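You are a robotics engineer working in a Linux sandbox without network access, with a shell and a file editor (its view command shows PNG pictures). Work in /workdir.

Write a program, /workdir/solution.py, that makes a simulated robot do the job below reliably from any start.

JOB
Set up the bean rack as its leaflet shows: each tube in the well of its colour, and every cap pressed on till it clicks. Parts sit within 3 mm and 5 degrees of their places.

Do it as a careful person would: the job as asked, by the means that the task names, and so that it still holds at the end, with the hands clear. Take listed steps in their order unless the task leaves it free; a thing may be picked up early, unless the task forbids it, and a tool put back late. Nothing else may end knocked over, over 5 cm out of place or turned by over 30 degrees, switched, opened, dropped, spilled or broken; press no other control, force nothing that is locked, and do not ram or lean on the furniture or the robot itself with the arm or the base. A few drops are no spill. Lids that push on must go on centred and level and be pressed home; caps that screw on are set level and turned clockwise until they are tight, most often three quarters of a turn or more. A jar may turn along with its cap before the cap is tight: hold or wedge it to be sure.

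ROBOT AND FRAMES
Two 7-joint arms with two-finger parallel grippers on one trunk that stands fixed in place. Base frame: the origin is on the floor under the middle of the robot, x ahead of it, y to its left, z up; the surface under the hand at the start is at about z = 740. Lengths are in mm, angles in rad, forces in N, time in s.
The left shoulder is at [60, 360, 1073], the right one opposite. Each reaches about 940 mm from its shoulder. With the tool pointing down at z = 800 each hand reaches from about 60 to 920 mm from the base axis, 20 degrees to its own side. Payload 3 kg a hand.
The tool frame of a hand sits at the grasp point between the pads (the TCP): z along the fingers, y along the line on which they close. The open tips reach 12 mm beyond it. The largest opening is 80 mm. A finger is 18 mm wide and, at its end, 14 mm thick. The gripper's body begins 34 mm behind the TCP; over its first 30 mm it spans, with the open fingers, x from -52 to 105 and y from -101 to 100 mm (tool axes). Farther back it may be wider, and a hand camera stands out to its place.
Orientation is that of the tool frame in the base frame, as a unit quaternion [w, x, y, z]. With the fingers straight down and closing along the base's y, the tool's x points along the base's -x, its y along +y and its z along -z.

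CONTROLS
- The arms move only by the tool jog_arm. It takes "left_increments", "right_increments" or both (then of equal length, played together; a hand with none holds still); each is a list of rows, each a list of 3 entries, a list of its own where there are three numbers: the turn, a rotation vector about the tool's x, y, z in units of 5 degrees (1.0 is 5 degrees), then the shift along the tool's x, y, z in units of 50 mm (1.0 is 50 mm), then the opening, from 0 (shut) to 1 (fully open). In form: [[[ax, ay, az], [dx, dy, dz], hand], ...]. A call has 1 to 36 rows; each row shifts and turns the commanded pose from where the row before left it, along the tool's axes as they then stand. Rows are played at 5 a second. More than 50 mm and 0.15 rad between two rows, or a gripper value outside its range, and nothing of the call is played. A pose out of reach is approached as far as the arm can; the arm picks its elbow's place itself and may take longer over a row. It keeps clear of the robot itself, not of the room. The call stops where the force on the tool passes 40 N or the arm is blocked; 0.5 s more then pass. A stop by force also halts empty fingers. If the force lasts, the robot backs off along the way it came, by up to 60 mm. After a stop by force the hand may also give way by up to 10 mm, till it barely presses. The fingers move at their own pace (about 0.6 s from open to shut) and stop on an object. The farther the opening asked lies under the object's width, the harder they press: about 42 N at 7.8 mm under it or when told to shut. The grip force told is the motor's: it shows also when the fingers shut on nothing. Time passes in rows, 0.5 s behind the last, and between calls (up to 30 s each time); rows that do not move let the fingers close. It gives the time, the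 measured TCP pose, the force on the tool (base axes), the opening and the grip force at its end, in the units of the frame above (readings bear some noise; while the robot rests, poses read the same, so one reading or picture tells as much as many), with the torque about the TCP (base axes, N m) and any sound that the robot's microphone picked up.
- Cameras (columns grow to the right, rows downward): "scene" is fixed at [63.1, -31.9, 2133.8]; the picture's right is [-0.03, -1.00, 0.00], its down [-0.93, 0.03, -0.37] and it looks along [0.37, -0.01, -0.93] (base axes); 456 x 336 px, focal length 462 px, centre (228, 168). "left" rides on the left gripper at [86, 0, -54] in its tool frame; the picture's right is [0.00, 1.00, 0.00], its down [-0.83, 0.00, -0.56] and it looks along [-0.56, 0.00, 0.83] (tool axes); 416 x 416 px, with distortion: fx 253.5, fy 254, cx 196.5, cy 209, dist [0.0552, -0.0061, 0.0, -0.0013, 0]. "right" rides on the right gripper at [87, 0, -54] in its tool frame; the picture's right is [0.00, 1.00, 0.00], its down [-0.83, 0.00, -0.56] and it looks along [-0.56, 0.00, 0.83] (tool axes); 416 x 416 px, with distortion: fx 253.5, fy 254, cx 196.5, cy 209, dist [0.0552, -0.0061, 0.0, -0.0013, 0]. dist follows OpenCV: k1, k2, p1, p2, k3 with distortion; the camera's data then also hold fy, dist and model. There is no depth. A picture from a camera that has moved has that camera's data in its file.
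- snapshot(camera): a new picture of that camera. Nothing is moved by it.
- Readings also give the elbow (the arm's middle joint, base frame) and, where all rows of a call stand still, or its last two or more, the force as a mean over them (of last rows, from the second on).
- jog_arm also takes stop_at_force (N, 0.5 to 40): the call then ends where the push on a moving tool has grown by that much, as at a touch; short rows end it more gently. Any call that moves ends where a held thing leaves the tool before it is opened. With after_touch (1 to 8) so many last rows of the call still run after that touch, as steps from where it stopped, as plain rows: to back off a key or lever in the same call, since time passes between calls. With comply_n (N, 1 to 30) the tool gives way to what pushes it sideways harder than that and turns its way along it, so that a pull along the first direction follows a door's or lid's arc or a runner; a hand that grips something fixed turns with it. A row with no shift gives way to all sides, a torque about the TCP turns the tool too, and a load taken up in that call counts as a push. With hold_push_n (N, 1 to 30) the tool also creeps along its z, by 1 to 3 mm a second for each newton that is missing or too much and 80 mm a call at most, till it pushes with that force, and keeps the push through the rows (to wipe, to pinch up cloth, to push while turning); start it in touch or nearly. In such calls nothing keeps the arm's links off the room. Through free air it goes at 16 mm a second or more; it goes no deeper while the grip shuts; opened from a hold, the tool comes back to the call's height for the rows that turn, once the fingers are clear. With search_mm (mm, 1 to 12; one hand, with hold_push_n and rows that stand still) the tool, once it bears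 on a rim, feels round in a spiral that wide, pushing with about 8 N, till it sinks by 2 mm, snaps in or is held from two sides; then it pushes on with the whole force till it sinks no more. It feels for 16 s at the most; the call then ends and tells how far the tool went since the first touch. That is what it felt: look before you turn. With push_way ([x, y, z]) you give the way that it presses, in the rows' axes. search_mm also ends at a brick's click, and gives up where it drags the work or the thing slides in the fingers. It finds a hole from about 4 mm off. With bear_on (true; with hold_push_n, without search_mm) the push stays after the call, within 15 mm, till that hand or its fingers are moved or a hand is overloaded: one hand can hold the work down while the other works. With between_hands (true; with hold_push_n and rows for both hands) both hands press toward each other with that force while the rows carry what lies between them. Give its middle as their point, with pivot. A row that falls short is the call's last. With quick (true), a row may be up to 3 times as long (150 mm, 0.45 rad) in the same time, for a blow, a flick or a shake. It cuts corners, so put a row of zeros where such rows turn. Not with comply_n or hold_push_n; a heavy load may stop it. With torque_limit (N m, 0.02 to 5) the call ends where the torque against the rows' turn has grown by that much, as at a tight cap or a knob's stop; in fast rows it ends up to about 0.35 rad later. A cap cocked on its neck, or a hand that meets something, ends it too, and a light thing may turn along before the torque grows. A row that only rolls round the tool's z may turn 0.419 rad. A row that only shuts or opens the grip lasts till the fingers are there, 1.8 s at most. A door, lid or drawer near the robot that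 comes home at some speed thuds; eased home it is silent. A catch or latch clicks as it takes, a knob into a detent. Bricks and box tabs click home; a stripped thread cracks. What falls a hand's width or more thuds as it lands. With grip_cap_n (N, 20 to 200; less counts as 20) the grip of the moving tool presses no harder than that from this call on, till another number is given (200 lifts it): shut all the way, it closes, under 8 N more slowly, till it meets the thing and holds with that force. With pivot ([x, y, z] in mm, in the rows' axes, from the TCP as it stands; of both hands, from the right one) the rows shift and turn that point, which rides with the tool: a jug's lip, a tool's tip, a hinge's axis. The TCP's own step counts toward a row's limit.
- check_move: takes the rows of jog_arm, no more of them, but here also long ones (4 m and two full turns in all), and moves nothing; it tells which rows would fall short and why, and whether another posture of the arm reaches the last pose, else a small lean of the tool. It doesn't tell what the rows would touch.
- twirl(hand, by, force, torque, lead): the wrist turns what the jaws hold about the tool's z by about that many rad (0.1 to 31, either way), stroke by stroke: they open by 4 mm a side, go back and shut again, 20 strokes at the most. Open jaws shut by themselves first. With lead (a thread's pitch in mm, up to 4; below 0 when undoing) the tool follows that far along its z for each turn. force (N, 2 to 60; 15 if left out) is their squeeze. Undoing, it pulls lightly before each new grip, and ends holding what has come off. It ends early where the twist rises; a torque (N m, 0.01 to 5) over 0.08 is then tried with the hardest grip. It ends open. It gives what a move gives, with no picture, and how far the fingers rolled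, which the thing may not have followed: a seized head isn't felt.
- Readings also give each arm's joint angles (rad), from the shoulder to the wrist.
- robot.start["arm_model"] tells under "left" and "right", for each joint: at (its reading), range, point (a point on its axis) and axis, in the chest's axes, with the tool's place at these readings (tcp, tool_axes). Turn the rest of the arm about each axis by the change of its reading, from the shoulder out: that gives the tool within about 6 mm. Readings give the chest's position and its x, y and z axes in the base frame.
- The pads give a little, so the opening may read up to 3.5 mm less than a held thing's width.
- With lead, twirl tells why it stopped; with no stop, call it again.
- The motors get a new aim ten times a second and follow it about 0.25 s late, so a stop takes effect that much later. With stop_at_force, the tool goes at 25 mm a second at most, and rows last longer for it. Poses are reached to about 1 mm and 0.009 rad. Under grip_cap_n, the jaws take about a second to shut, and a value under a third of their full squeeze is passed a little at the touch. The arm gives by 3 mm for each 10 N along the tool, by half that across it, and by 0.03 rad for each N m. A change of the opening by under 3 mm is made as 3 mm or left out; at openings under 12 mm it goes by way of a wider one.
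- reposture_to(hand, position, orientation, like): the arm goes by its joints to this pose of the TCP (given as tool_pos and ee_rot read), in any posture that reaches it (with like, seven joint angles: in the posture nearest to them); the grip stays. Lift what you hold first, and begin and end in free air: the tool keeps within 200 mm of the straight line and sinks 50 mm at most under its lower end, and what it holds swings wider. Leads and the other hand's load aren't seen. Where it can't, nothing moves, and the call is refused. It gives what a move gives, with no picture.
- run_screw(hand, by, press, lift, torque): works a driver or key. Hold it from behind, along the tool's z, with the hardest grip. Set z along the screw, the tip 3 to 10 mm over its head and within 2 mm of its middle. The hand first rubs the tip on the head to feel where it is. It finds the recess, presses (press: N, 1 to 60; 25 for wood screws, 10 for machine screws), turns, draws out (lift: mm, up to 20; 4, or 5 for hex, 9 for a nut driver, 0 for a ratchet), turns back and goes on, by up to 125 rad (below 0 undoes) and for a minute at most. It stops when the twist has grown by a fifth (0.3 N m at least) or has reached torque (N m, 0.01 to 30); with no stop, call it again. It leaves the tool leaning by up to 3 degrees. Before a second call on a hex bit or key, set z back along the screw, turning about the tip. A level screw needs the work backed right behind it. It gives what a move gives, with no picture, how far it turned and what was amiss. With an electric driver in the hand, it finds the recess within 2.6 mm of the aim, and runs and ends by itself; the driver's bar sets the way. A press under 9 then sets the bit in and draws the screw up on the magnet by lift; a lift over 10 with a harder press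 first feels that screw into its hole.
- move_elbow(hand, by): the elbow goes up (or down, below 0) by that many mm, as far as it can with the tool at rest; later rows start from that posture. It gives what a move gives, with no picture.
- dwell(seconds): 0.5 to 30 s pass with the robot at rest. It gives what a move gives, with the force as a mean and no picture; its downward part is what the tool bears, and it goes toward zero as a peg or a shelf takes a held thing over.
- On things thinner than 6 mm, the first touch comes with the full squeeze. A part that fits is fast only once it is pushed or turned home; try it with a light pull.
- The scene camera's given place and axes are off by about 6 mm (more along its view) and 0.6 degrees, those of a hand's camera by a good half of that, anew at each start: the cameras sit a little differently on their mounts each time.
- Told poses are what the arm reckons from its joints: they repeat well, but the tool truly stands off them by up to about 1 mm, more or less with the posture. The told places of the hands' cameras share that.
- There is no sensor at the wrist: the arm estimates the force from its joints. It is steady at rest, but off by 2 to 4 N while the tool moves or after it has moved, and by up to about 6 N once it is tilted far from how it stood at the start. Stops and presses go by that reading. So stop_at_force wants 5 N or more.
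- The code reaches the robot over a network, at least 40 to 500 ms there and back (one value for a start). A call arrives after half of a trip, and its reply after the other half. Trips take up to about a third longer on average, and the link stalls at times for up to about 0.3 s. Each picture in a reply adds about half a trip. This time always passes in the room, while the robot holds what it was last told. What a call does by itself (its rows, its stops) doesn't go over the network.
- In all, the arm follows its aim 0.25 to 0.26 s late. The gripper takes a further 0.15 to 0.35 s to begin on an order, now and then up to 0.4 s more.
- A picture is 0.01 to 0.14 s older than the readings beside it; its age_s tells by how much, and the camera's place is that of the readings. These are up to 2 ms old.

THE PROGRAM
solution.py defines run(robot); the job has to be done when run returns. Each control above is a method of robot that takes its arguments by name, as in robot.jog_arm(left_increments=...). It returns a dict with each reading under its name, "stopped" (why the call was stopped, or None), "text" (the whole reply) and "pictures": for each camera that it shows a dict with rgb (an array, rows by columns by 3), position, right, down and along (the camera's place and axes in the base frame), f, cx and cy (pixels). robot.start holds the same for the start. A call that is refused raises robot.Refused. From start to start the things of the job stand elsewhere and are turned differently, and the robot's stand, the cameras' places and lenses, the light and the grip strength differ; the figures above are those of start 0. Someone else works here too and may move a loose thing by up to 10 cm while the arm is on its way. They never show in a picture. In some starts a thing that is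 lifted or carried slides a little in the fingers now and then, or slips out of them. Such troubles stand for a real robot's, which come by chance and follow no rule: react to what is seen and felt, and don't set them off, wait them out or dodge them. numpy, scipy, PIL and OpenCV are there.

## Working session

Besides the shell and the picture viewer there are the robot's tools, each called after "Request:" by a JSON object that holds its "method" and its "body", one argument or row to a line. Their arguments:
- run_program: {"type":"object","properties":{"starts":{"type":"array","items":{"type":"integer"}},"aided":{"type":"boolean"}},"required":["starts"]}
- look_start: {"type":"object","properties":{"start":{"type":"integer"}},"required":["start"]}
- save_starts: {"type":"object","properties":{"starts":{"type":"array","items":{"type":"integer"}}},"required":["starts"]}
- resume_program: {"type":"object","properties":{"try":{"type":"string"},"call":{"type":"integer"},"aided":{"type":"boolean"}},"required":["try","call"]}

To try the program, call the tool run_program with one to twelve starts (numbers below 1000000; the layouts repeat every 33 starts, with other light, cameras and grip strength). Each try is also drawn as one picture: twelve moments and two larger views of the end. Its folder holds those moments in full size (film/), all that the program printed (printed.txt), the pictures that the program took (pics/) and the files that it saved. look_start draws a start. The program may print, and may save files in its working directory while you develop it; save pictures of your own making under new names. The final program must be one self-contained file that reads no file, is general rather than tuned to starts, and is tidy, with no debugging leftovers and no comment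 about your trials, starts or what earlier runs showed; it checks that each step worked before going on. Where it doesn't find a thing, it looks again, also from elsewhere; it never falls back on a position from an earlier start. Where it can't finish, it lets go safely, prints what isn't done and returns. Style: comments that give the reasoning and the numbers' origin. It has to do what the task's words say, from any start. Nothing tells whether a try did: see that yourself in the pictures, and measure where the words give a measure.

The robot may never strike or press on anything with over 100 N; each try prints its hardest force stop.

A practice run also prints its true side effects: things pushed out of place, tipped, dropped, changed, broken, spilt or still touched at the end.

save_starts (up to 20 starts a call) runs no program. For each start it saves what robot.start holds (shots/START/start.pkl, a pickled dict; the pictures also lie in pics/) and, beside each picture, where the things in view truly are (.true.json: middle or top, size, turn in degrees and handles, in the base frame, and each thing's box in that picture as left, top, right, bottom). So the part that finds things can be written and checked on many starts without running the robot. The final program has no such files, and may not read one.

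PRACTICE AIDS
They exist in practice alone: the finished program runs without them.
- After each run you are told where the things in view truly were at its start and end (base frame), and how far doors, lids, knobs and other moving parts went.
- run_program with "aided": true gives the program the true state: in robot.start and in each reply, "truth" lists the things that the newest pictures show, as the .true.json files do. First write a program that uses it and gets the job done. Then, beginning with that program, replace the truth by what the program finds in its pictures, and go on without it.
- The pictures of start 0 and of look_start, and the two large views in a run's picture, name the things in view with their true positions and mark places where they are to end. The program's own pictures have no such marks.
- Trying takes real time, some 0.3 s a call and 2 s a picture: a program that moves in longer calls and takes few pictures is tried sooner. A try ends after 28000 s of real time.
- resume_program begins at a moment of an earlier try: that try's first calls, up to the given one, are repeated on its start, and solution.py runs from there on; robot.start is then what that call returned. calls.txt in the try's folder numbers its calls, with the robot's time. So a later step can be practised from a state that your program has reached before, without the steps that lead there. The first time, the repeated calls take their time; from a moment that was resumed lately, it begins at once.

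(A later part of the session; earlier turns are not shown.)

```bash
cd /workdir && cat src/g_job.py | head -420
```

```text
# ---------------------------------------------------------------- the job

# Where the left hand looks from, as (x, y, z, yaw, tilt); the right hand mirrors it. All lie over the tallest things
# and before the leaflet. The second tour is for when something was not found.
TOURS = (((420, 230, 1080, 0, 10), (690, 260, 1040, 0, 10), (680, 280, 1020, -90, 0), (560, 120, 1020, -160, 0),
          (500, 110, 990, -70, 25), (560, 20, 990, 0, 0), (640, 160, 1020, 55, 0)),
         ((330, 80, 1050, -30, 15), (480, 330, 1060, 20, 20), (720, 330, 1050, 30, 15), (730, 60, 990, -60, 20),
          (520, 300, 1040, -120, 20)))

# How far a fit may stray from what is expected, as three shifts and three turns: for a loose part and for one on the
# rack in base axes, and for one in the fingers in tool axes.
RESTING = (30, 30, 0.7, 0.15 * DEG, 0.15 * DEG, 0.5)
LEANING = (30, 30, 0.7, DEG, DEG, 0.5)
SEATED = (0.8, 0.8, 10, 0.7 * DEG, 0.7 * DEG, 0.5 * DEG)
ASKEW = (6, 6, 10, 15 * DEG, 15 * DEG, 5 * DEG)
GRIPPED = (0.8, 1.5, 0.8, 0.3 * DEG, 0.5 * DEG, 0.3 * DEG)
SLID = (15, 1.5, 15, 0.4 * DEG, 20 * DEG, 0.4 * DEG)

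TOUCH = 7.0  # N; the force reading wanders by up to 4 N
STIFFNESS = 3.6  # N/mm of the arm along the tool
MOST_FAILURES = 9  # for one part


class Job:
    def __init__(self, robot):
        self.robot, self.arms, self.room = robot, Arms(robot), Room()
        self.planner = Planner(self.arms, self.room)
        self.mounts, self.calibrated = {hand: np.eye(4) for hand in HANDS}, False
        self.parked_joints = {}

    # ---- moving

    def check_hold(self, hand):
        part = self.room.held_by(hand)
        if part and not -5 < self.arms.gap(hand) - part.width < 3:
            part.hand = part.T = None
            raise Trouble(f"the {part.name} has left the fingers")

    def carry(self, hand, path):
        try:
            self.arms.travel(hand, path)
        finally:
            self.check_hold(hand)

    def go(self, hand, goal):
        """Goes there by a clear way. Tells whether there was one."""
        part = self.room.held_by(hand)
        route, _ = self.planner.route(hand, self.planner.state(hand), goal, part.width + 4 if part else 80,
                                      self.room.solids(), part, part and part.grip)
        if route:
            self.arms.opening[hand] = 0 if part else 80
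            self.carry(hand, route)
        return bool(route)

    def park(self, hand):
        """Takes the hand out of the other's way, and back to its usual posture if the elbow has wandered."""
        arms = self.arms
        if distance(arms.aim[hand], PARK[hand]) > 5 and not self.go(hand, PARK[hand]):
            self.carry(hand, segment(arms.aim[hand], shifted(arms.aim[hand], Z * max(0, 1000 - arms.aim[hand][2, 3])), 30))
        usual = self.parked_joints.setdefault(hand, arms.joints(hand))
        if distance(arms.aim[hand], PARK[hand]) > 5 or np.abs(arms.joints(hand) - usual).max() > 0.5:
            arms.reposture(hand, PARK[hand], usual)
            self.check_hold(hand)

    # ---- looking

    def look(self, hand):
        reply = self.arms.note(self.robot.snapshot(camera=hand))
        return View(reply["pictures"][hand], hand, self.arms.pose(hand), self.arms.gap(hand), self.mounts)

    def hide_around(self, view, T, but=()):
        """Takes what is held, and the parts that stand between the camera and the pose T, out of the picture."""
        eye = view.camera[:3, 3]
        for part in self.room.parts:
            if part.hand:
                part.T = self.arms.pose(part.hand) @ part.grip
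            if part.T is not None and part not in but and part is not self.room.base and (
                    part.hand or np.linalg.norm(part.T[:3, 3] - eye) < np.linalg.norm(T[:3, 3] - eye) - 10):
                view.hide(part.skin(part.T))
        return view

    def tour(self, hand, stations):
        self.park(OTHER[hand])
        views = []
        for station in stations:
            with suppress(Trouble):  # a picture less does no harm
                if self.go(hand, station):
                    views.append(self.look(hand))
        part = self.room.held_by(hand)
        for view in views if part else ():
            view.hide(part.skin(view.tool @ part.grip))
        return views

    def rack_views(self):
        """Two close pictures of the rack from its side, low enough to show the bands under the caps."""
        base = self.room.base.T
        away = base[:3, 1] * np.sign(base[0, 1])
        stations = [tool_pose(apply(base, (x, 0, 175)) - 45 * away, np.arctan2(away[1], away[0])) for x in (-65, 65)]
        hand = min(HANDS, key=lambda h: (bool(self.room.held_by(h)), distance(self.arms.aim[h], base)))
        return self.tour(hand, stations)

    def survey(self):
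        """Finds everything anew."""
        room, views = self.room, []
        for part in [part for part in room.parts if part.hand]:
            with suppress(Trouble):  # it would hide much, and might fall on the way
                self.leave(part)
        for stations in TOURS:
            for hand in HANDS:
                s = SIDE[hand]
                views += self.tour(hand, [tool_pose((x, s * y, z), s * yaw * DEG, tilt * DEG)
                                          for x, y, z, yaw, tilt in stations])
            self.take_stock(views)
            if room.leaflet is not None and all(part.hand or part.T is not None for part in room.parts):
                break
        if room.board is None or room.base.T is None:
            raise Trouble("the board or the base was not found")

    def take_stock(self, views):
        room, base, bar = self.room, self.room.base, self.room.bar
        last_seen = base.T
        for part in room.standing():
            part.T = part.T if part.seated else None
        if not base.hand:
            base.T = find_base(views, rack_outline if bar.seated else base_outline, last_seen if base.seated else None)
        if base.T is None:
            base.seated = bar.seated
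            return
        if base.seated and not bar.seated and distance(base.T, last_seen) > 20:
            base.seated = False
        if base.seated:
            self.check_seats()
        if not (bar.hand or bar.seated) and bar.T is None:
            bar.T = find_bar(views, base.T)
        if not self.calibrated and bar.T is not None:
            base.T, bar.T = calibrate(views, [(base_outline, base.T, FREE), (bar_outline, bar.T, FREE)], self.mounts)
            self.calibrated = True
        board = find_board(views)
        if board is None:
            return
        leaflet = find_leaflet(views, board)
        room.board, room.leaflet = board, room.leaflet if leaflet is None else leaflet
        room.wood = wood_plan(views, TABLE)
        for tube in room.tubes:
            if tube.T is None:
                tube.T = find_tube(views, tube.colour)
        solids = room.solids()[4:]
        caps = find_caps(views, board, lambda spot: min(s.distance(spot) for s in solids) < 7)
        for cap, T in zip([cap for cap in room.caps if cap.T is None], caps):
            cap.T = T

    def check_seats(self):
        """Sees which parts are in the rack. A seated bar and a cap that has clicked cannot come off by themselves."""
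        room, views = self.room, self.rack_views()
        for part in room.parts[1:]:
            if part.hand or not room.under(part).seated:
                continue
            seat = room.seat_of(part)
            if part.seated and part in room.tubes:
                # Without its band no edge of that colour is found at all.
                _, share, count = part.fit(views, seat, SEATED, outline=tube_outline(part.colour, in_rack=True))
                part.seated = share > 0.15 or count < 15
                part.T = seat if part.seated else None
            elif part.seated and (part is room.bar or part.clicked):
                part.T = seat
            else:
                self.see_on_rack(part, views)

    def see_on_rack(self, part, views):
        """Sees whether the part is at its seat, and whether it is down there or stuck higher or askew."""
        seat, outline = self.room.seat_of(part), part.seated_outline
        if isinstance(part, Tube) and stands_on_its_foil(views, part.colour, seat):
            part.T, part.seated, part.turned = seat @ REVERSED, False, True
            return
        results = [part.fit(views, shifted(seat, Z * rise), SEATED, outline=outline) for rise in (-4, 0, 5, 10)]
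        T = best_fit([result for result in results if result[2] > 15], part.least_share)
        if T is None and part not in self.room.tubes:
            T = best_fit([part.fit(views, shifted(seat, Z * rise), ASKEW) for rise in (4, 12)], 0.75)
        part.seated = T is not None and part.displacement(shifted(T, Z * max(0, seat[2, 3] - T[2, 3])), seat) < 4
        if T is not None and T[2, 3] > seat[2, 3] - 6.5:  # lower down, a bare tube's end passes for a cap
            part.T = T
        else:
            part.T, part.seated = None, False

    def look_again(self, part, view):
        """Fits a loose part in a close picture."""
        if isinstance(part, Tube) and self.room.bar.seated and distance(part.T, self.room.seat_of(part)) < 10:
            return  # the rack hides much of it, but holds it in place
        flat = np.abs(part.T[2, :3]).max() > np.cos(2 * DEG) or isinstance(part, Tube)
        T, share, count = part.fit([self.hide_around(view, part.T, but=[part])], part.T, RESTING if flat else LEANING)
        if share < 0.55 or count < 15:
            raise Trouble(f"the {part.name} is not where it was")
        if isinstance(part, Cap) and hollowness([view], T) > 0:
            T = part.fit([view], T @ REVERSED, RESTING if flat else LEANING)[0]
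        part.T = T

    def see_grip(self, part, view):
        """Sees how the part sits in the fingers."""
        def merit(result):  # the share alone would favour poses that show few edges
            return (result[1] - 0.3) * result[2]

        best = part.fit([view], view.tool @ part.grip, GRIPPED, (3, 2, 1.5), view.tool)
        least, count = 1.12 * merit(best) + 3, best[2]
        for angle, along, across in itertools.product((0, -10, 10, -20, 20), (0, 6, 12, 18, -6), (0, -7, 7)):
            start = view.tool @ pose((across, 0, along), turn(Y * angle * DEG)) @ part.grip
            slid = part.fit([view], start, SLID, (5, 3, 2, 1.5), view.tool)
            if merit(slid) > max(merit(best), least):
                best = slid
            if best[1] > 0.85 and best[2] > 0.85 * count:
                break
        if best[1] > 0.4:
            part.grip = inverse(view.tool) @ best[0]

    def see_seat(self, part, view):
        """Sees where exactly the part has to go, with the camera that has just seen the part."""
        room = self.room
        if isinstance(part, Cap):
            under, outline, slack = part.tube, part.tube.seated_outline, (4, 4, 1, DEG, DEG, DEG)
        else:
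            under, slack = room.base, (4, 4, 1, 0.1 * DEG, 0.1 * DEG, DEG)
            outline = rack_outline if room.bar.seated else base_outline
            for tube in [tube for tube in room.tubes if tube.seated]:
                view.hide(tube.skin(tube.T))
        self.hide_around(view, room.seat_of(part), but=[under, room.bar] if room.bar.seated else [under])
        T, share, count = under.fit([view], under.T, slack, (5, 3, 2, 1.5), outline=outline)
        if count < 15:
            return  # hidden, so the last sight of it has to do; lowering feels whether that was right
        if share < 0.38:
            raise Trouble(f"the seat of the {part.name} is not where it was")
        under.T = T

    # ---- handling

    def close_on(self, part, hand, tool):
        """Moves the open fingers in along their own line, shuts them, and sees that they have the part."""
        arms, back = self.arms, self.arms.aim[hand]
        near = tool @ pose(-Z * 45)
        stop = arms.play(hand, segment(back, near, 15)) or arms.play(hand, segment(near, tool, 5), stop_at_force=TOUCH)
        if part is self.room.base and not stop:  # get all of the block that there is
            arms.line(hand, shifted(tool, -Z * 6), 1, stop_at_force=TOUCH)
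            arms.line(hand, shifted(arms.aim[hand], Z * 1.0))
        if not stop or distance(arms.pose(hand), tool) < 3:
            opening = arms.opening[hand]
            arms.grip(hand, 0)
            if -5 < arms.gap(hand) - part.width < 3:
                return part.squared(inverse(arms.pose(hand)) @ part.T)
            arms.grip(hand, opening)
        arms.line(hand, back, 15)
        raise Trouble(f"the fingers missed the {part.name}")

    def take(self, part, places):
        for hand in HANDS:
            if abs(self.arms.joints(hand)[2]) > 1:  # the upper arm has twisted, bit by bit
                self.park(hand)
        for _ in range(4):
            move = self.planner.pick(part, places)
            if move is None:
                self.make_room(part)
                continue
            hand, grasp = move.hand, inverse(part.T) @ move.tool
            self.park(OTHER[hand])
            self.arms.opening[hand] = move.opening
            self.carry(hand, move.route)
            self.look_again(part, self.look(hand))
            tool = part.T @ grasp
            room = clearance(hand_skin(move.opening), segment(self.arms.aim[hand], tool, 12), self.room.solids())
            if distance(tool, move.tool) < 12 and angle_between(tool, move.tool) < 8 * DEG and room > -1.5:
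                part.grip, part.hand = self.close_on(part, hand, tool), hand
                self.carry(hand, segment(self.arms.aim[hand], shifted(self.arms.aim[hand], Z * 12), 5))
                return
        raise Trouble(f"there is no way to take the {part.name}")

    def make_room(self, part):
        """Moves a loose part aside that keeps the hand from this one."""
        loose = [p for p in self.room.standing() if not p.seated and p is not part and distance(p.T, part.T) < 220]
        loose.sort(key=lambda p: (not p.is_round, distance(p.T, part.T)))
        for other in [p for p in loose if self.planner.pick(part, None, without=[p])] + loose:
            if self.planner.pick(other, None):
                self.take(other, None)
                return self.leave(other)
        raise Trouble(f"the {part.name} is out of reach")

    def see_offer(self, part, taker):
        """Sees the part in the giver's fingers with the taker's camera. Tells whether its upper end comes first."""
        arms, giver, view = self.arms, part.hand, self.look(taker)
        for box in hand_boxes(arms.gap(giver))[:4]:
            view.hide(apply(arms.pose(giver), corners(box)))
        part.T = arms.pose(giver) @ part.grip
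        if isinstance(part, Tube) and not part.turned and not shows_foil(view, part.T):
            part.grip, part.turned = part.grip @ TUBE_REVERSED, True  # just once, as foil may mirror something dark
            return False
        T, share, _ = part.fit([view], part.T, (1.5, 1.5, 1.5, DEG, DEG, DEG), (4, 3, 2, 1.5))
        part.T = T if share > 0.5 else part.T
        return True

    def hand_over(self, part, places):
        """Turns the part the right way up by passing it to the other hand. Tells whether there was a way."""
        arms, giver, taker = self.arms, part.hand, OTHER[part.hand]
        for _ in range(3):
            self.park(taker)
            moves = filter(None, (self.planner.handover(part, places, meeting) for meeting in MEETINGS))
            move = next(moves, None)
            if move is None:
                break
            planned = part.grip
            self.carry(giver, move.route[0])
            self.see_grip(part, self.look(giver))
            if part.displacement(planned, part.grip) > 6:
                continue
            grasp = inverse(arms.aim[giver] @ planned) @ move.tool
            arms.opening[taker] = move.opening
            self.carry(taker, move.route[1])
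            if self.see_offer(part, taker):
                part.grip, part.hand = self.close_on(part, taker, part.T @ grasp), taker
                arms.grip(giver, part.width + SPARES[0])
                self.carry(giver, segment(arms.aim[giver], arms.aim[giver] @ pose(-Z * HOVER), 20))
                self.check_hold(taker)
                self.park(giver)
                return True
        return False

    def line_up(self, part, places):
        """Carries the part over one of the places(), and looks. Returns the tool's pose for it, and the opening."""
        hand, arms = part.hand, self.arms
        self.park(OTHER[hand])
        for _ in range(3):
            choices = places()
            move = self.planner.put(part, choices, hand, self.planner.state(hand), part.grip)
            if move is None:
                return None
            place = move.tool @ part.grip
            self.carry(hand, move.route)
            self.see_grip(part, view := self.look(hand))
            if part.displacement(place, move.tool @ part.grip) < 8:
                return place, move.opening, view
        raise Trouble(f"the {part.name} keeps sliding in the fingers")

    def lower(self, part, place, entry):
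        """Lowers the part till it stands, feeling for the way in where it catches. Tells whether it got down."""
        arms, hand, tool = self.arms, part.hand, place @ inverse(part.grip)
        start = shifted(tool, Z * (entry + 7))
        self.carry(hand, segment(arms.aim[hand], shifted(start, Z * 13), 15))
        self.carry(hand, segment(arms.aim[hand], start, 4))
        for searches_left in (2, 1, 0):
            bottom = shifted(start, Z * (tool[2, 3] - 6 - start[2, 3]))
            arms.play(hand, [start] + segment(start, bottom, 2), stop_at_force=TOUCH)
            self.check_hold(hand)
            if arms.pose(hand)[2, 3] - tool[2, 3] < 4.5:
                return True
            if entry and searches_left:  # else just go on: under a heavy load, the force reading can fake a touch
                arms.play(hand, [arms.aim[hand]] * 3, hold_push_n=8, search_mm=4.5, push_way=(-tool[2, :3]).tolist())
            start = arms.aim[hand]
        self.carry(hand, segment(arms.aim[hand], shifted(arms.aim[hand], Z * (entry + 20)), 8))
        return False

    def press(self, hand):
        """Presses down harder and harder till the cap clicks. Only the last step passes the arm's stop at 40 N."""
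        arms = self.arms
        for force in (12, 19, 26, 32, 37, 50):
            deeper = np.clip((force - arms.force(hand)[2]) / STIFFNESS, 0.5, 4)
            if arms.clicked or arms.play(hand, [shifted(arms.aim[hand], -Z * deeper)] * 2):
                break
        arms.play(hand, [shifted(arms.pose(hand), Z * 0.5)])

    def release(self, part, opening):
        arms, hand = self.arms, part.hand
        part.T, part.hand = arms.pose(hand) @ part.grip, None
        arms.grip(hand, opening)
        self.carry(hand, segment(arms.aim[hand], shifted(arms.aim[hand], Z * 75), 15))
        return self.look(hand)

    def leave(self, part):
        """Puts a held part down on a free place."""
        places = self.planner.spare_places(part, (self.arms.aim[part.hand] @ part.grip)[:3, :3])
        found = self.line_up(part, lambda: places)
        if not (found and self.lower(part, found[0], 0)):
            raise Trouble(f"there is no place to leave the {part.name}")
        place, opening, _ = found
        view = self.release(part, opening)
        part.T = pose(place[:3, 3], resting(part, place[:3, :3]))
        part.T = shifted(part.T, Z * (part.skin(place)[:, 2].min() - part.skin(part.T)[:, 2].min()))
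        self.look_again(part, view)

    def set_base(self):
        """Sets the base flat on the table before the board."""
        base, sites = self.room.base, self.planner.sites()
        if not base.hand:
            self.take(base, sites)
        found = self.line_up(base, lambda: sites)
        if not (found and self.lower(base, found[0], 0)):
            raise Trouble("the base could not be set down")
        view = self.release(base, found[1])
        base.T, base.seated = found[0], True
        self.look_again(base, view)

    def install(self, part):
        """Brings the bar, a tube or a cap to its seat."""
        room = self.room

        def places():
            return [(0, room.seat_of(part) @ spin) for spin in part.spins()]

        if not part.hand:
            self.take(part, places())
        for _ in range(4):
            found = self.line_up(part, places)
            if found is None:
                if part.is_round and self.hand_over(part, places()):
                    continue
                part.failures += 1
                return self.leave(part)  # where it has room, it can be taken in a better way
            (place, opening, view), hand = found, part.hand
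            spin = inverse(room.seat_of(part)) @ place
            if part is room.bar:  # it hides the base, so step aside
                over = self.arms.aim[hand]
                if not any(self.go(hand, shifted(over, over[:3, 1] * side)) for side in (95 * np.sign(over[0, 1]), -95 * np.sign(over[0, 1]))):
                    raise Trouble("there is no view of the base")
                view = self.look(hand)
```

```bash
cd /workdir && sed -n 420,520p src/g_job.py; cat src/a_parts.py | head -0; cat src/f_plan.py
```

```text
                view = self.look(hand)
                self.go(hand, over)
            self.see_seat(part, view)
            self.arms.clicked = False
            if self.lower(part, room.seat_of(part) @ spin, part.entry):
                if isinstance(part, Cap):
                    self.press(hand)
                view = self.release(part, opening)
                self.see_on_rack(part, [self.hide_around(view, part.T, but=[part, room.bar, room.under(part)])])
                if isinstance(part, Cap) and self.arms.clicked:  # that tells more than a picture can
                    part.T, part.seated, part.clicked = room.seat_of(part), True, True
                if not part.seated:
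                    raise Trouble(f"the {part.name} does not seem to sit right")
                return
        self.leave(part)
        raise Trouble(f"the {part.name} does not go in")

    def press_again(self, cap):
        """Presses a cap that has not clicked with the shut fingertips."""
        arms = self.arms
        hand = min(HANDS, key=lambda h: distance(arms.aim[h], cap.T))
        self.park(OTHER[hand])
        tips = tool_pose(apply(cap.T, Z * (CAP_HALF + 12)), -SIDE[hand] * 60 * DEG)
        if not self.go(hand, shifted(tips, Z * 30)):
            raise Trouble(f"the {cap.name} is out of reach")
        arms.grip(hand, 0)
        arms.clicked = False
        arms.line(hand, shifted(tips, -Z * 6), 3, stop_at_force=TOUCH)
        self.press(hand)
        self.carry(hand, segment(arms.aim[hand], shifted(tips, Z * 60), 15))
        cap.clicked = arms.clicked
        if not cap.clicked:
            cap.failures += MOST_FAILURES // 2

    # ---- the order of things

    def undone(self):
        return [p for p in self.room.parts if not p.seated or isinstance(p, Cap) and not p.clicked]

    def next_part(self):
        """The leaflet's next part that has not been given up and has something to sit on."""
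        room = self.room
        for part in self.undone():
            if part.failures < MOST_FAILURES and (part is room.base or room.under(part).seated):
                return part
        return None

    def step(self, part):
        for held in [p for p in self.room.parts if p.hand and p is not part]:
            self.leave(held)
        if part.T is None and not part.hand:
            part.failures += 2
            raise Trouble(f"the {part.name} was not found")
        if part is self.room.base:
            self.set_base()
        elif part.seated:
            self.press_again(part)
        else:
            self.install(part)

    def do(self):
        unsure, part = True, self.room.base
        for _ in range(60):
            try:
                if unsure:
                    self.survey()
                unsure, part = False, self.next_part()
                if part is None and self.room.base.seated and self.room.base.T is not None:
                    self.check_seats()
                    unsure = self.next_part() is not None
                if part is None and not unsure:
                    break
                if part:
                    self.step(part)
            except (Trouble, self.robot.Refused) as trouble:
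                print("Looking again, as", trouble)
                unsure = True
                if part:
                    part.failures += 1

    def finish(self):
        for part in [p for p in self.room.parts if p.hand]:
            try:
                self.leave(part)
            except (Trouble, self.robot.Refused) as trouble:
                print("Not put down:", trouble)
        for hand in HANDS:
            try:
                self.park(hand)
            except (Trouble, self.robot.Refused) as trouble:
                print("Not parked:", trouble)
        undone = [part.name for part in self.undone()]
        print("Not done: " + ", ".join(undone) if undone else "The rack is set up, and all five caps have clicked.")


def run(robot):
    job = Job(robot)
    job.do()
    job.finish()


# ---------------------------------------------------------------- planning

HOVER = 90.0     # from this far back, the point between the pads' way lies in the middle of the picture
TRAVEL = 10.0    # clearance on the way: the arm cuts corners a little
SPARES = (12, 7)  # how much wider than a part the fingers open, if there is room and if there is not
MOST_LEAN = 32 * DEG  # of the hand while it puts a part down
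BALL = np.array([[0, 0, 0, 75.0]])  # encloses the arm round its elbow, forearm and wrist joints
# Here the upper arm stands upright, so the joints can go back to their usual angles with the elbow at rest.
PARK = {hand: tool_pose((605, 330 * SIDE[hand], 1170), -60 * DEG * SIDE[hand]) for hand in HANDS}
MEETINGS = [(490, 0, z) for z in (880, 930, 980)]  # where a part changes hands: low, in case it falls

State = namedtuple("State", "tool joints")
Move = namedtuple("Move", "cost hand tool opening route end")  # the route leads to a pose short of `tool`


def awkwardness(hand, tool):
    """A cheap guess of how badly the pose suits the arm. Its last joint is midway with the camera 45 degrees outward."""
    lean, yaw = lean_and_yaw(tool)
    natural = np.arctan2(tool[1, 3] - 360 * SIDE[hand], tool[0, 3] - 60) - 45 * DEG * SIDE[hand]
    return (wrapped(yaw - natural) / (130 * DEG)) ** 2 + max(0, -SIDE[hand] * tool[1, 3] / 100)


def crowding(room):
    return 2 * ramp(room, 8, 0) ** 2


def cheapest(options, work_out, enough=4):
    """The best result of work_out(*option) over options that begin with a lower bound of its cost."""
    results = []
    for option in sorted(options, key=lambda option: option[0]):
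        if len(results) == enough or any(result.cost <= option[0] for result in results):
            break
        results += filter(None, [work_out(*option)])
    return min(results, key=lambda result: result.cost, default=None)


def resting(part, R):
    """The rotation nearest to R in which the part rests on a level top."""
    up = Z if R[2, 2] > -0.3 else -Z
    if isinstance(part, Tube) and abs(R[2, 2]) < 0.7:
        up = unit(R[:, 2] * (1, 1, 0))
    return turn(swing(R[:, 2], up)) @ R


def second_holds(part, grip):
    """(cost, pose in the holding tool's frame) of the ways in which the other hand can take a part from its upper end."""
    holder = [Solid(np.eye(4), box) for box in hand_boxes(part.width)]
    for cost, grasp in part.grasps():
        if grasp[2, 2] < -np.cos(13 * DEG):
            hold = grip @ grasp
            room = clearance(hand_skin(part.width + SPARES[0]), segment(hold @ pose(-Z * HOVER), hold, 30), holder)
            if room > 1:
                yield cost + crowding(room), hold


class Planner:
    """Chooses grasps and ways that keep clear of the room and within the arms' reach. The idle arm is parked."""

    def __init__(self, arms, room):
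        self.arms, self.room = arms, room

    def state(self, hand):
        return State(self.arms.aim[hand], self.arms.joints(hand))

    def follow(self, hand, state, path, solids):
        """The state at the path's end, if the arm can follow it and keeps clear itself."""
        chain = self.arms.chain[hand]
        track = chain.follow(state.joints, path)
        if track is None:
            return None

        def room(track):
            joints = [chain.forward(q)[1] for q in track]
            return clearance(BALL, [pose(p) for j in joints for p in (j[3], (j[3] + j[5]) / 2, j[5], j[6])], solids)

        least = room(track[::-3])  # an arm that is too near already may still move away
        return State(path[-1], track[-1]) if least > 0 or least > room([state.joints]) - 3 else None

    def strain(self, hand, state):
        """A cost for joints near their ends and for a nearly straight elbow."""
        low, high = self.arms.chain[hand].range.T
        return (ramp(np.minimum(state.joints - low, high - state.joints), 0.4, 0.1).sum()
                + 2 * ramp(state.joints[3], 1.0, 0.65))

    def route(self, hand, state, goal, opening, solids, load=None, grip=None):
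        """The lowest clear way: straight, or up, across and down. Returns its rows and the state at its end."""
        skin, step, start = hand_skin(opening), 40, state.tool
        if load:
            points = load.skin(grip)
            skin, step = np.vstack([skin, np.c_[points, np.zeros(len(points))]]), load.step
        if clearance(skin, [goal], solids) < 0:
            return None, None
        top = max(start[2, 3], goal[2, 3])
        levels = [[shifted(T, Z * (top + rise - T[2, 3])) for T in (start, goal)] for rise in range(0, 260, 20)]
        for long_way in (False, True):
            if self.arms.chain[hand].follow(state.joints, segment(start, goal, 80, long_way)) is None:
                continue
            for a, b in [(start, goal)] + levels:
                if (clearance(skin, [a, b], solids) >= TRAVEL
                        and clearance(skin, segment(a, b, 20, long_way), solids) >= TRAVEL):
                    # A row at rest in each corner lets the arm catch up.
                    path = (segment(start, a, step) + [a] + segment(a, b, step, long_way) + [b] + segment(b, goal, step))
                    end = self.follow(hand, state, path, solids)
                    if end and clearance(skin, segment(b, goal, 15), solids) >= 0:
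                        return path, end
                    break
        return None, None

    def reach(self, cost, hand, state, tool, hover, part, solids, grip=None):
        """The move that brings the fingers to `tool`, in a straight line from `hover`; with a grip, carrying the part."""
        for spare in SPARES:
            opening = part.width + spare
            if clearance(hand_skin(opening), [tool], solids) < 0:
                continue
            room = clearance(hand_skin(opening), segment(hover, tool, 12), solids)
            if room < 0:
                continue
            route, end = self.route(hand, state, hover, opening, solids, part if grip is not None else None, grip)
            end = end and self.follow(hand, end, segment(hover, tool, 45), solids)
            if end is None:
                return None
            # The table, the board and the part itself are bound to be near, and are known well.
            others = [s for s in solids[2:] if s.distance(tool[:3, 3]) > 8]
            cost += (spare != SPARES[0]) + crowding(clearance(hand_skin(opening), segment(hover, tool, 30), others))
            return Move(cost + self.strain(hand, end) + len(route) / 60, hand, tool, opening, route, end)
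        return None

    def put(self, part, places, hand, state, grip):
        """How to bring a held part to one of the places, each a (cost, pose)."""
        solids, options = self.room.solids(without=[part]), []
        for cost, place in places:
            tool = place @ inverse(grip)
            if lean_of(tool) < MOST_LEAN:
                options.append((cost + (lean_of(tool) / (25 * DEG)) ** 2 + awkwardness(hand, tool), tool))
        return cheapest(options, lambda cost, tool: self.reach(
            cost, hand, state, tool, shifted(tool, Z * part.hover), part, solids, grip), enough=3)

    def grasp_options(self, part):
        tools = [(cost, part.T @ grasp) for cost, grasp in part.grasps()]
        return [(cost + (lean_of(tool) / (25 * DEG)) ** 2, tool) for cost, tool in tools if lean_of(tool) < 42 * DEG]

    def pick(self, part, places, without=()):
        """How to take a part, if possible so that the same hand can bring it to one of the places."""
        solids, options = self.room.solids(without), []
        for (cost, tool), hand in itertools.product(self.grasp_options(part), HANDS):
            # Whether the part can be put straight in its place shows in its slant; else it has to change hands.
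            askew = tool[:3, 2] @ part.T[:3, 2] > -np.cos(MOST_LEAN)
            if SIDE[hand] * tool[1, 3] > -170:  # beyond this the parked arm is in the way
                options.append((cost + 6 * askew + awkwardness(hand, tool), hand, tool, askew))

        def work_out(cost, hand, tool, askew):
            move = self.reach(cost, hand, self.state(hand), tool, tool @ pose(-Z * HOVER), part, solids)
            if move is None:
                return None
            skin = apply(tool, hand_skin(move.opening)[:, :3])
            extra = 5 * self.room.clutter(skin[np.argsort(skin[:, 2])[:200]])
            grip = inverse(tool) @ part.T
            if places and (askew or not self.put(part, places, hand, move.end, grip)):
                # If it cannot be handed over either, it can at least be left at a better place.
                extra += 6 * (not askew) + 15 * (not part.is_round or next(second_holds(part, grip), None) is None)
            return move._replace(cost=move.cost + extra)

        return cheapest(options, work_out, enough=12)

    def handover(self, part, places, meeting):
        """The giver's route to the meeting, and the taker's move to hold the part from its upper end."""
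        giver, taker, solids = part.hand, OTHER[part.hand], self.room.solids()
        giver_boxes, holds = hand_boxes(part.width), list(second_holds(part, part.grip))
        offers = [tool_pose(meeting, -SIDE[giver] * (90 + swivel) * DEG, -lean * DEG) @ pose(R=turn(Z * roll * DEG))
                  for swivel in (0, -20, 20) for lean in range(15, 106, 15) for roll in range(0, 360, 30)]
        options = []
        for (k, offer), (cost, hold) in itertools.product(enumerate(offers), holds):
            tool = offer @ hold
            if SIDE[taker] * tool[1, 2] < 0 and tool[2, 2] < 0.3:  # the taker comes from its own side
                options.append((cost + sum((lean_of(T) / (60 * DEG)) ** 2 + 2 * T[0, 2] ** 2 - T[0, 2] + awkwardness(h, T)
                                           for h, T in ((giver, offer), (taker, tool))), k, tool))

        @lru_cache(maxsize=None)
        def offering(k):
            route, end = self.route(giver, self.state(giver), offers[k], part.width + SPARES[0], solids, part, part.grip)
            back = end and self.follow(giver, end, segment(offers[k], offers[k] @ pose(-Z * HOVER), 45), solids)
            return (route, self.strain(giver, end)) if back else (None, 0)

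        def work_out(cost, k, tool):
            route, strain = offering(k)
            around = solids + [Solid(offers[k], box) for box in giver_boxes] + part.solids(offers[k] @ part.grip)
            move = route and self.reach(cost + strain, taker, self.state(taker), tool, tool @ pose(-Z * HOVER), part, around)
            if move and self.put(part, places, taker, move.end, inverse(tool) @ offers[k] @ part.grip):
                return move._replace(route=(route, move.route))
            return None

        return cheapest(sorted(options, key=lambda option: option[0])[:300], work_out, enough=3)

    def sites(self):
        """Places for the base on the table before the board, where both hands reach all wells with ease.

        The finished rack must leave room to take the other parts. The table's edge is 400 mm before the board's middle.
        """
        room = self.room
        solids, needs = room.solids(without=[room.base]), []
        for part in room.standing():
            if part is not room.base and apply(inverse(room.board), part.T[:3, 3])[1] < -80:
                skin, options = hand_skin(part.width + SPARES[0]), sorted(self.grasp_options(part), key=lambda o: o[0])
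                clear = (tool for _, tool in options if clearance(skin, [tool], solids) >= 0)
                needs.append([apply(tool, skin[::3, :3]) for tool in itertools.islice(clear, 24 if abs(part.T[2, 2]) > 0.7 else 4)])
        sites = []
        for x, y in itertools.product(range(-250, 251, 25), (-335, -320, -305, -290)):
            T = room.board @ pose((x, y, TABLE + BASE_HEIGHT - BOARD))
            rack = Solid(T, ((-143, -46, -BASE_HEIGHT), (143, 46, 90)))
            upper = Solid(T, ((-143, -23, -BASE_HEIGHT), (143, 23, 90)))
            if abs(T[1, 3]) < 170 and clearance(np.c_[rack.skin(12), np.zeros(len(rack.skin(12)))], [np.eye(4)], solids[1:]) > 5:
                cost = (T[1, 3] / 100) ** 2 + ((y + 305) / 40) ** 2 + 20 * room.clutter(rack.skin(20))
                cost += sum(6 * ramp(upper.distance(np.array(skins)).min(1).max(), 25, 0) ** 2 for skins in needs if skins)
                sites.append((cost, T))
        sites.sort(key=lambda site: site[0])
        return [(cost, T @ spin) for cost, T in sites[:4] for spin in HALF_TURNS]

    def spare_places(self, part, R):
        """Roomy places on the table or the board where a part can be left, turned as near to the rotation R as it can."""
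        room = self.room
        solids, places = room.solids(without=[part]), []
        flat = resting(part, R)
        slant = rotvec(R @ flat.T)
        # A cap falls flat by itself from up to 63 degrees, which spares the hand from leaning so far.
        tilts = [a for a in (0, 18, 36, 50) if a == 0 or isinstance(part, Cap) and a * DEG < np.linalg.norm(slant) + 0.1]
        for x, y in itertools.product(range(-300, 301, 50), (-300, -255, -210, -60, 0, 60)):
            spot = apply(room.board, (x, y, 0 if abs(y) < BOARD_HALF[1] else TABLE - BOARD))
            # The hand's body needs 110 mm round it, and both arms work best 560 mm before their shoulders.
            crowd = ramp(min(s.distance(spot + 35 * Z) for s in solids[2:] if s.top > BOARD + 12), 130, 30)
            cost = 6 * crowd + (spot[0] - 600) ** 2 / 200 ** 2 + (abs(spot[1]) - 170) ** 2 / 120 ** 2
            for yaw, tilt in itertools.product((0, 90, 180, 270), tilts):
                T = pose(spot, turn(Z * yaw * DEG) @ turn(unit(slant) * tilt * DEG) @ flat)
                skin = part.skin(T)
                rise = Z * (spot[2] - skin[:, 2].min())
                if clearance(np.c_[skin, np.full(len(skin), 15)], [pose(rise + 17 * Z)], solids) > 0:
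                    places.append((cost + tilt / 12 + 20 * room.clutter(skin), shifted(T, rise)))
        return places
```

```bash
cd /workdir && cat src/e_room.py src/b_arms.py; cat build.sh dev_job.py
```

```text
# ---------------------------------------------------------------- the room and the parts in it

ROOMY = 15.0  # more clearance than this makes no difference
# The wall at the table's left end, its window's frame and the sill, in base axes from the board's middle.
LEFT_WALL = (((-2000, 560, -800), (2000, 900, 2000)), ((-2000, 535, 200), (-60, 900, 2000)),
             ((-2000, 480, 200), (-60, 900, 260)))


class Solid:
    """A box between two corners in the frame T, or the cylinder round z that fills it, to be kept `margin` off."""

    def __init__(self, T, box, is_round=False, margin=2.5):
        low, high = np.array(box, float)
        self.T, self.half = T @ pose((low + high) / 2), (high - low) / 2
        self.is_round, self.margin = is_round, margin
        self.top = self.T[2, 3] + np.abs(self.T[2, :3]) @ self.half

    def distance(self, points):
        local = np.abs((points - self.T[:3, 3]) @ self.T[:3, :3])
        if self.is_round:
            local[..., 0], local[..., 1] = np.hypot(local[..., 0], local[..., 1]), 0
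        beyond = local - self.half
        return np.linalg.norm(beyond.clip(0), axis=-1) + np.minimum(beyond.max(-1), 0) - self.margin

    def skin(self, spacing):
        ticks = [np.linspace(-half, half, int(2 * half / spacing) + 2) for half in self.half]
        points = np.stack(np.meshgrid(*ticks), -1).reshape(-1, 3)
        points = points[(np.abs(points) > self.half - 0.01).any(1)]
        if self.is_round:
            points[:, :2] /= np.maximum(np.hypot(points[:, 0], points[:, 1]) / self.half[0], 1)[:, None]
        return apply(self.T, points)


@lru_cache(maxsize=None)
def hand_skin(gap):
    """Points on the hand, each with a radius: the body's are sparser than the fingers', so they are thicker."""
    skins = [Solid(np.eye(4), box).skin(7 if k < 6 else 14) for k, box in enumerate(hand_boxes(gap))]
    return np.vstack([np.c_[skin, np.full(len(skin), 0 if k < 6 else 3)] for k, skin in enumerate(skins)])


def clearance(skin, path, solids):
    """The least room between the solids and a skin that is carried along the path."""
    path, least = np.array(path), ROOMY
    points = skin[:, :3] @ path[:, :3, :3].transpose(0, 2, 1) + path[:, None, :3, 3]
    radii = np.broadcast_to(skin[:, 3], points.shape[:2])
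    lowest, span = points[..., 2] - radii, (np.linalg.norm(skin[:, :3], axis=1) + skin[:, 3]).max()
    for solid in solids:
        near = (solid.distance(path[:, :3, 3]) < span + least)[:, None] & (lowest < solid.top + solid.margin + least)
        if near.any():
            least = min(least, (solid.distance(points[near]) - radii[near]).min())
    return least


class Part:
    """A part of the rack. T is its pose, or None while that is unknown; `grip` is its pose in the hand that holds it."""
    boxes, is_round, width, step = [], False, 0.0, 30  # step: mm a row while it is carried
    entry, hover = 0.0, 25.0  # how far over its seat it first meets the rack, and from where the seat is looked at
    least_share = 0.45  # so much of its outline shows at least when it is in the rack

    def __init__(self, name):
        self.name, self.T, self.hand, self.grip = name, None, None, None
        self.seated, self.failures = False, 0

    def solids(self, T=None):
        return [Solid(self.T if T is None else T, box, self.is_round) for box in self.boxes]

    def skin(self, T):
        return np.vstack([solid.skin(8) for solid in self.solids(T)])

    def displacement(self, A, B):
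        """How far its corners lie apart between two poses."""
        points = np.vstack([corners(box) for box in self.boxes]) * ((0.7, 0.7, 1) if self.is_round else 1)
        return np.linalg.norm(apply(A, points) - apply(B, points), axis=1).max()

    def fit(self, views, start, *how, outline=None):
        T, share, count = fit(views, outline or self.outline, start, *how)
        if self.is_round:  # a turn about its own axis does not show, so it must not drift
            T = pose(T[:3, 3], turn(swing(start[:3, 2], T[:3, 2])) @ start[:3, :3])
        return T, share, count

    def squared(self, grip):
        """The grip once the pads have centred the part and turned it parallel to themselves."""
        across = unit(grip[1, :3] * (self.is_round, 1, 0))
        grip = pose(R=turn(swing(grip[:3, :3] @ across, Y))) @ grip
        return shifted(grip, -Y * grip[1, 3])

    def spins(self):
        """The turns about its z that leave it looking the same."""
        return [pose(R=turn(Z * a * DEG)) for a in range(0, 360, 15 if self.is_round else 180)]

    def grasps(self):
        """(cost, tool pose in its frame): the fingers close across it, at any slant about their closing line."""
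        first = pose(R=axes(Z, self.T[2, :3] + 1e-3 * X)) if self.is_round else np.eye(4)  # x points uphill
        return [(cost, first @ pose(spot) @ spin @ tool_pose((0, 0, 0), 0, slant * DEG) @ pose(-Z * back))
                for cost, slant, spot, back in self.holds() for spin in (self.spins() if self.is_round else HALF_TURNS)]


HALF_TURNS = [np.eye(4), pose(R=turn(Z * np.pi))]
SLANTS = (0, -12, 12, -24, 24)


class Base(Part):
    boxes = [((-143, -46, -BASE_HEIGHT), (143, 30, -WELL_DEPTH)), ((-121, -23, -WELL_DEPTH), (121, 23, 0))]
    boxes += [((x - 9, -9, -WELL_DEPTH), (x + 9, 9, PIN_TOP)) for x in (-POST_X, POST_X)]
    width, step = 2 * BLOCK_HALF[1], 18  # it weighs 16 N, and the fingers get only 6 mm of the block
    outline = staticmethod(base_outline)

    def holds(self):
        """(cost, slant, spot, how far the TCP stays back). The tips stop 3 mm over the plate, and then feel for it."""
        return [((slant / 12) ** 2, slant, Z * (3 - WELL_DEPTH), 12 + 9 * np.tan(abs(slant) * DEG))
                for slant in (0, -6, 6, -12, 12, -18, 18, -25, 25)]


class Bar(Part):
    boxes = [((-143, -23, -BAR_THICK), (143, 23, 0))]
    width, entry, hover = 2 * BAR_HALF[1], PIN_TOP - SHOULDER, 55.0
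    outline = seated_outline = staticmethod(bar_outline)

    def holds(self):
        return [((x / 70) ** 2 + (slant / 15) ** 2 + (back + 3) / 4, slant, X * x, back)
                for x in range(-125, 126, 25) for slant in SLANTS for back in (-3, 1, 4.5)]


class Tube(Part):
    boxes, is_round = [((-TUBE_RADIUS, -TUBE_RADIUS, -TUBE_HALF), (TUBE_RADIUS, TUBE_RADIUS, TUBE_HALF))], True
    width, entry, hover = 2 * TUBE_RADIUS, BAR_SEAT[2, 3] + WELL_DEPTH, 75.0

    def __init__(self, colour):
        super().__init__(colour + " tube")
        self.colour, self.outline, self.turned = colour, tube_outline(colour, foil=True), False
        self.seated_outline = tube_outline(colour, foil=True, in_rack=True)

    def holds(self):
        """From an end, or from the side. There the camera had best be away from the end that is handed over."""
        return [((slant / 15) ** 2, 90 - 90 * end + slant, Z * end * (TUBE_HALF - 15), 0)
                for end in (1, -1) for slant in SLANTS] + [
            (cost + back / 4 + (side > 0), side * 90 + slant, Z * z, back)
            for cost, z in ((0, 0), (0.5, -14), (1.5, -28), (6, 14), (7, 28))
            for side in (-1, 1) for slant in SLANTS for back in (0, 2, 5)]


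class Cap(Part):
    boxes, is_round = [((-CAP_RADIUS, -CAP_RADIUS, -CAP_HALF), (CAP_RADIUS, CAP_RADIUS, CAP_HALF))], True
    width, entry, hover = 2 * CAP_RADIUS, 2 * CAP_HALF - 4, 62.0
    outline = seated_outline = staticmethod(cap_outline)
    least_share = 0.6  # a bare tube's end matches up to half of it

    def __init__(self, tube):
        super().__init__(f"cap for the {tube.name}")
        self.tube, self.clicked = tube, False

    def holds(self):
        """With the TCP 5.5 mm short of its middle, the tips stay 2.5 mm over what it stands on."""
        return [((((slant + 90) % 180 - 90) / 15) ** 2 + (back - 5.5) / 3, slant, 0 * Z, back)
                for slant in range(-180, 180, 6) for back in (5.5, 7.5, 10)]


class Room:
    """What the hands have to keep clear of."""

    def __init__(self):
        self.base, self.bar, self.tubes = Base("base"), Bar("guide bar"), [Tube(colour) for colour in COLOURS]
        self.caps = [Cap(tube) for tube in self.tubes]
        self.parts = [self.base, self.bar] + self.tubes + self.caps
        self.board = self.leaflet = self.wood = None

    def held_by(self, hand):
        return next((p for p in self.parts if p.hand == hand), None)

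    def standing(self):
        return [p for p in self.parts if p.T is not None and not p.hand]

    def solids(self, without=()):
        solids = [Solid(np.eye(4), ((0, -2000, 0), (2000, 2000, TABLE)), margin=1)]
        if self.board is not None:
            x, y = BOARD_HALF
            boxes = [((-x, -y, TABLE - BOARD), (x, y, 0))] + [((r - 5, -105, 0), (r + 5, -45, 9)) for r in (-75, 75)]
            solids += [Solid(self.board, box, margin=1) for box in boxes]  # the board, and the bar's rests on it
            solids.append(Solid(self.board, ((-2000, 340, -20), (2000, 900, 2000))))  # the wall behind the table
            solids += [Solid(pose(self.board[:3, 3]), box) for box in LEFT_WALL]
        if self.leaflet is not None:
            sheet = (-LEAFLET_HALF_WIDTH, 0, 0), (LEAFLET_HALF_WIDTH, 150, LEAFLET_LENGTH)
            solids.append(Solid(self.leaflet @ pose(R=turn(-X * LEAFLET_LEAN)), sheet, margin=10))
        return solids + [solid for p in self.standing() if p not in without for solid in p.solids()]

    def clutter(self, points):
        """How much of the table under these points is covered, by whatever thing: 0 to 1."""
        on_board = (np.abs(apply(inverse(self.board), points)[:, :2]) < np.add(BOARD_HALF, 8)).all(1)
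        return np.mean(~on_board * ramp(on_plan(self.wood, points), 0.6, 0.2))

    def under(self, part):
        """What has to be in place before this part."""
        return part.tube if part in self.caps else self.bar if part in self.tubes else self.base

    def seat_of(self, part):
        if part is self.bar:
            return self.base.T @ BAR_SEAT
        if part in self.tubes:
            return self.base.T @ pose((well_x(part.colour), 0, TUBE_HALF - WELL_DEPTH))
        return part.tube.T @ CAP_SEAT

# ---------------------------------------------------------------- arms

class Chain:
    """The joints of one arm, to foresee whether it can follow a path."""

    def __init__(self, model, chest):
        self.at, self.range = np.array(model["at"]), np.array(model["range"])
        self.point = apply(chest, model["point"])
        self.axis = unit(np.array(model["axis"]) @ chest[:3, :3].T)
        self.tool = chest @ pose(model["tcp"], np.array(model["tool_axes"]).T)

    def forward(self, q):
        """The tool's pose, and each joint's point and axis."""
        R, p, points, directions = np.eye(3), np.zeros(3), [], []
        for point, axis, angle in zip(self.point, self.axis, q - self.at):
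            points.append(R @ point + p)
            directions.append(R @ axis)
            R = R @ turn(axis * angle)
            p = points[-1] - R @ point
        return pose(p, R) @ self.tool, np.array(points), np.array(directions)

    def follow(self, q, path):
        """Joint angles along the path by least joint motion, or None where a joint or the reach runs out."""
        track = []
        for goal in path:
            for _ in range(8):
                T, points, directions = self.forward(q)
                error = np.r_[(goal[:3, 3] - T[:3, 3]) / 300,
                              cv2.Rodrigues(goal[:3, :3] @ T[:3, :3].T)[0].ravel()]
                if np.linalg.norm(error) < 0.004:
                    break
                J = np.vstack([np.cross(directions, T[:3, 3] - points).T / 300, directions.T])
                q = q + J.T @ np.linalg.solve(J @ J.T + 2e-3 * np.eye(6), error)
                q = np.clip(q, self.range[:, 0] + 0.1, self.range[:, 1] - 0.1)
                q[3] = max(q[3], 0.65)  # a straighter elbow is singular and feels forces badly
            else:
                return None
            track.append(q)
        return track


class Arms:
    """Moves the arms and keeps their newest readings."""

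    def __init__(self, robot):
        self.robot, self.readings = robot, dict(robot.start)
        chest = pose(robot.start["chest position"], np.array(robot.start["chest axes"]).T)
        self.chain = {h: Chain(robot.start["arm_model"][h], chest) for h in HANDS}
        self.aim = {h: self.pose(h) for h in HANDS}
        self.opening = {h: min(self.gap(h), 80.0) for h in HANDS}
        self.clicked = False

    def pose(self, hand):
        w, x, y, z = self.readings[hand + "_ee_rot"]
        return pose(self.readings[hand + "_tool_pos"], Rotation.from_quat([x, y, z, w]).as_matrix())

    def joints(self, hand):
        return np.array(self.readings[hand + "_joint angles"])

    def gap(self, hand):
        return self.readings[hand + "_finger_gap"]

    def force(self, hand):
        return np.array(self.readings[hand + "_force"])

    def rows(self, hand, path):
        rows, last = [], self.aim[hand]
        for T in path:
            step = inverse(last) @ T
            rows.append([(rotvec(step[:3, :3]) / (5 * DEG)).tolist(), (step[:3, 3] / 50).tolist(),
                         self.opening[hand] / 80])
            last = T
        return rows

    def note(self, reply):
        self.readings.update(reply)
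        self.clicked |= any(sound in str(reply.get("heard")) for sound in ("snap", "click"))
        return reply

    def play(self, hand, path, **options):
        """Plays the path. Returns why it ended early, or None."""
        for first in range(0, len(path), 36):
            part = path[first:first + 36]
            stop = self.note(self.robot.jog_arm(**{hand + "_increments": self.rows(hand, part)}, **options))["stopped"]
            # Rows add to the commanded pose, which is known unless the arm was stopped or gave way.
            self.aim[hand] = self.pose(hand) if stop or "hold_push_n" in options else part[-1]
            if stop:
                return stop
        return None

    def travel(self, hand, path):
        """Plays a path through free air, and lets the next one make up for what the arm is off at its end."""
        stop, T = self.play(hand, path), self.pose(hand)
        miss = inverse(self.aim[hand]) @ T
        miss = np.r_[miss[:3, 3], rotvec(miss[:3, :3])]
        # Up to 3 mm is friction, which changes with the next move; making up for all of it would overshoot.
        slight = np.linalg.norm(miss[:3]) < 3 and np.linalg.norm(miss[3:]) < 1.5 * DEG
        self.aim[hand] = self.aim[hand] @ nudge(miss / 2) if slight else T
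        if stop or distance(path[-1], T) > 15 or angle_between(path[-1], T) > 5 * DEG:
            raise Trouble(f"the {hand} arm did not get there: {stop or 'it fell short'}")

    def line(self, hand, goal, step=40, **options):
        return self.play(hand, segment(self.aim[hand], goal, step), **options)

    def grip(self, hand, opening, **options):
        self.opening[hand] = opening
        return self.play(hand, [self.aim[hand]], **options)

    def reposture(self, hand, goal, joints):
        x, y, z, w = Rotation.from_matrix(goal[:3, :3]).as_quat()
        self.note(self.robot.reposture_to(hand=hand, position=goal[:3, 3].tolist(), orientation=[w, x, y, z],
                                          like=joints.tolist()))
        self.aim[hand] = self.pose(hand)
#!/bin/bash
# usage: build.sh [dev files...]
cd /workdir; cat src/*.py "$@" > solution.py; python3 -c "import ast;ast.parse(open('solution.py').read())"

import pickle,time,sys,traceback
np.set_printoptions(suppress=True,precision=1,linewidth=200)
LOG=[];JOGS=[];DBG=open('dbg.txt','w',buffering=1)
def dbg(*a): print(*a,file=DBG)
def caller(n=2): return sys._getframe(n).f_code.co_name
def tdesc(T):
    l,y=lean_and_yaw(T);return f"{T[:3,3]} y{y/DEG:.0f} l{lean_of(T)/DEG:.0f}"
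_fit=fit
def fit(views,outline,start,*a,**k):
    r=_fit(views,outline,start,*a,**k);c=caller();c=caller(3) if c=='fit' else c;c=caller(4) if c=='<listcomp>' and caller(4)=='see_on_rack' else c
    if c in('look_again','see_grip','see_seat','see_on_rack','see_offer','check_seats','recheck'):
        F=views[0].tool if c=='see_grip' else np.eye(4)
        dbg(f"    fit {c} v{len(LOG)-1} d{F[:3,:3].T@(r[0]-start)[:3,3]} r{F[:3,:3].T@rotvec(r[0][:3,:3]@start[:3,:3].T)/DEG} sh{r[1]:.2f} n{r[2]}")
    return r
_lead=foil_end_lead
def foil_end_lead(views,T):
    r=_lead(views,T)
    if caller()!='settle_tube': dbg(f"    lead {caller()} {r:.2f}")
    return r
_hol=hollowness
def hollowness(views,T):
    r=_hol(views,T)
    if caller()!='settle_cap': dbg(f"    hollow {caller()} {r:.2f}")
    return r
_sf=shows_foil
def shows_foil(v,T):
    r=_sf(v,T);dbg('    foil',r);return r
CAP=560
class Proxy:
    def __init__(s,robot): s.r=robot;s.start=robot.start;s.Refused=robot.Refused;s.n=0
    def __getattr__(s,name):
        def f(**k):
            s.n+=1
            if s.n>CAP: raise RuntimeError('call cap')
            r=getattr(s.r,name)(**k);s.last=r
            if name!='snapshot':
                if caller(3)=='grip' and caller(4)=='close_on': dbg('    grip gaps',r['left_finger_gap'],r['right_finger_gap'])
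                h='left' if 'left_increments' in k or k.get('hand')=='left' else 'right'
                if r['stopped'] or r.get('heard') or name!='jog_arm' or caller(4)=='press': dbg(f"    #{s.n} {name} {h} {np.array(r[h+'_tool_pos'])} F{np.array(r[h+'_force'])} gap{r[h+'_finger_gap']} {r.get('heard') or ''} {(r['stopped'] or '')[:110]}")
            return r
        return f
_play=Arms.play
def play(self,hand,path,**o):
    q=self.joints(hand);T0=self.aim[hand];r=_play(self,hand,path,**o)
    JOGS.append((hand,q,T0,path,self.joints(hand),r))
    if not r and not o and distance(self.pose(hand),path[-1])>3 and caller()!='press': dbg('    SHORT',hand,tdesc(self.pose(hand)),'wanted',tdesc(path[-1]),self.joints(hand))
    return r
Arms.play=play
class DevJob(Job):
    def look(self,hand):
        reply=self.arms.note(self.robot.snapshot(camera=hand));p=dict(reply['pictures'][hand])
        v=View(p,hand,self.arms.pose(hand),self.arms.gap(hand),self.mounts)
        p['rgb']=cv2.imencode('.png',p['rgb'])[1]
        LOG.append(dict(hand=hand,picture=p,tool=v.tool,gap=self.arms.gap(hand),tag=caller(),truth=reply.get('truth'),call=self.robot.n,mounts=dict(self.mounts),
            parts={x.name:(x.T,x.hand,x.grip,x.seated) for x in self.room.parts}))
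        return v
def trace(name):
    f=getattr(Job,name)
    def g(self,*a,**k):
        t=time.process_time()
        dbg(f"{'' if name in('step','survey') else '  '}#{self.robot.n} t{self.arms.readings['clock']:.0f} {name}",*[x.name for x in a if isinstance(x,Part)],*[x for x in a if isinstance(x,str)],*[tdesc(x) for x in a if name=='close_on' and isinstance(x,np.ndarray)])
        try: r=f(self,*a,**k)
        except Exception as e: dbg('  !!',name,repr(e)[:200]);raise
        if name=='hand_over': dbg('    ->',r)
        if name=='close_on': dbg('    gap',self.arms.gap(a[1]),'grip',r[:3,3],'q',self.arms.joints(a[1]))
        if name=='lower': dbg('    ->',r,'left',(self.arms.pose(a[0].hand)-a[1]@inverse(a[0].grip))[:3,3],tdesc(self.arms.pose(a[0].hand)))
        if name=='survey': dbg('  '+' '.join(f"{x.name[:3]}"+('*' if x.seated else '')+('None' if x.T is None else f"{x.T[:3,3].round().astype(int)}z{x.T[2,2]:.1f}") for x in self.room.parts))
        return r
    setattr(DevJob,name,g)
for n in 'survey step close_on make_room hand_over lower press leave press_again check_seats'.split(): trace(n)
def run(robot):
    job=DevJob(Proxy(robot))
    try:
        job.do();job.finish()
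    except RuntimeError: print('call cap')
    except Exception: dbg(traceback.format_exc());print('EXC',traceback.format_exc()[-150:])
    finally:
        dbg('END calls',job.robot.n,'clock',job.arms.readings['clock'],'pics',len(LOG),'cpu',round(time.process_time()))
        pickle.dump(dict(log=LOG,jogs=JOGS,start={k:v for k,v in robot.start.items() if k!='pictures'}),open('log.pkl','wb'))
```

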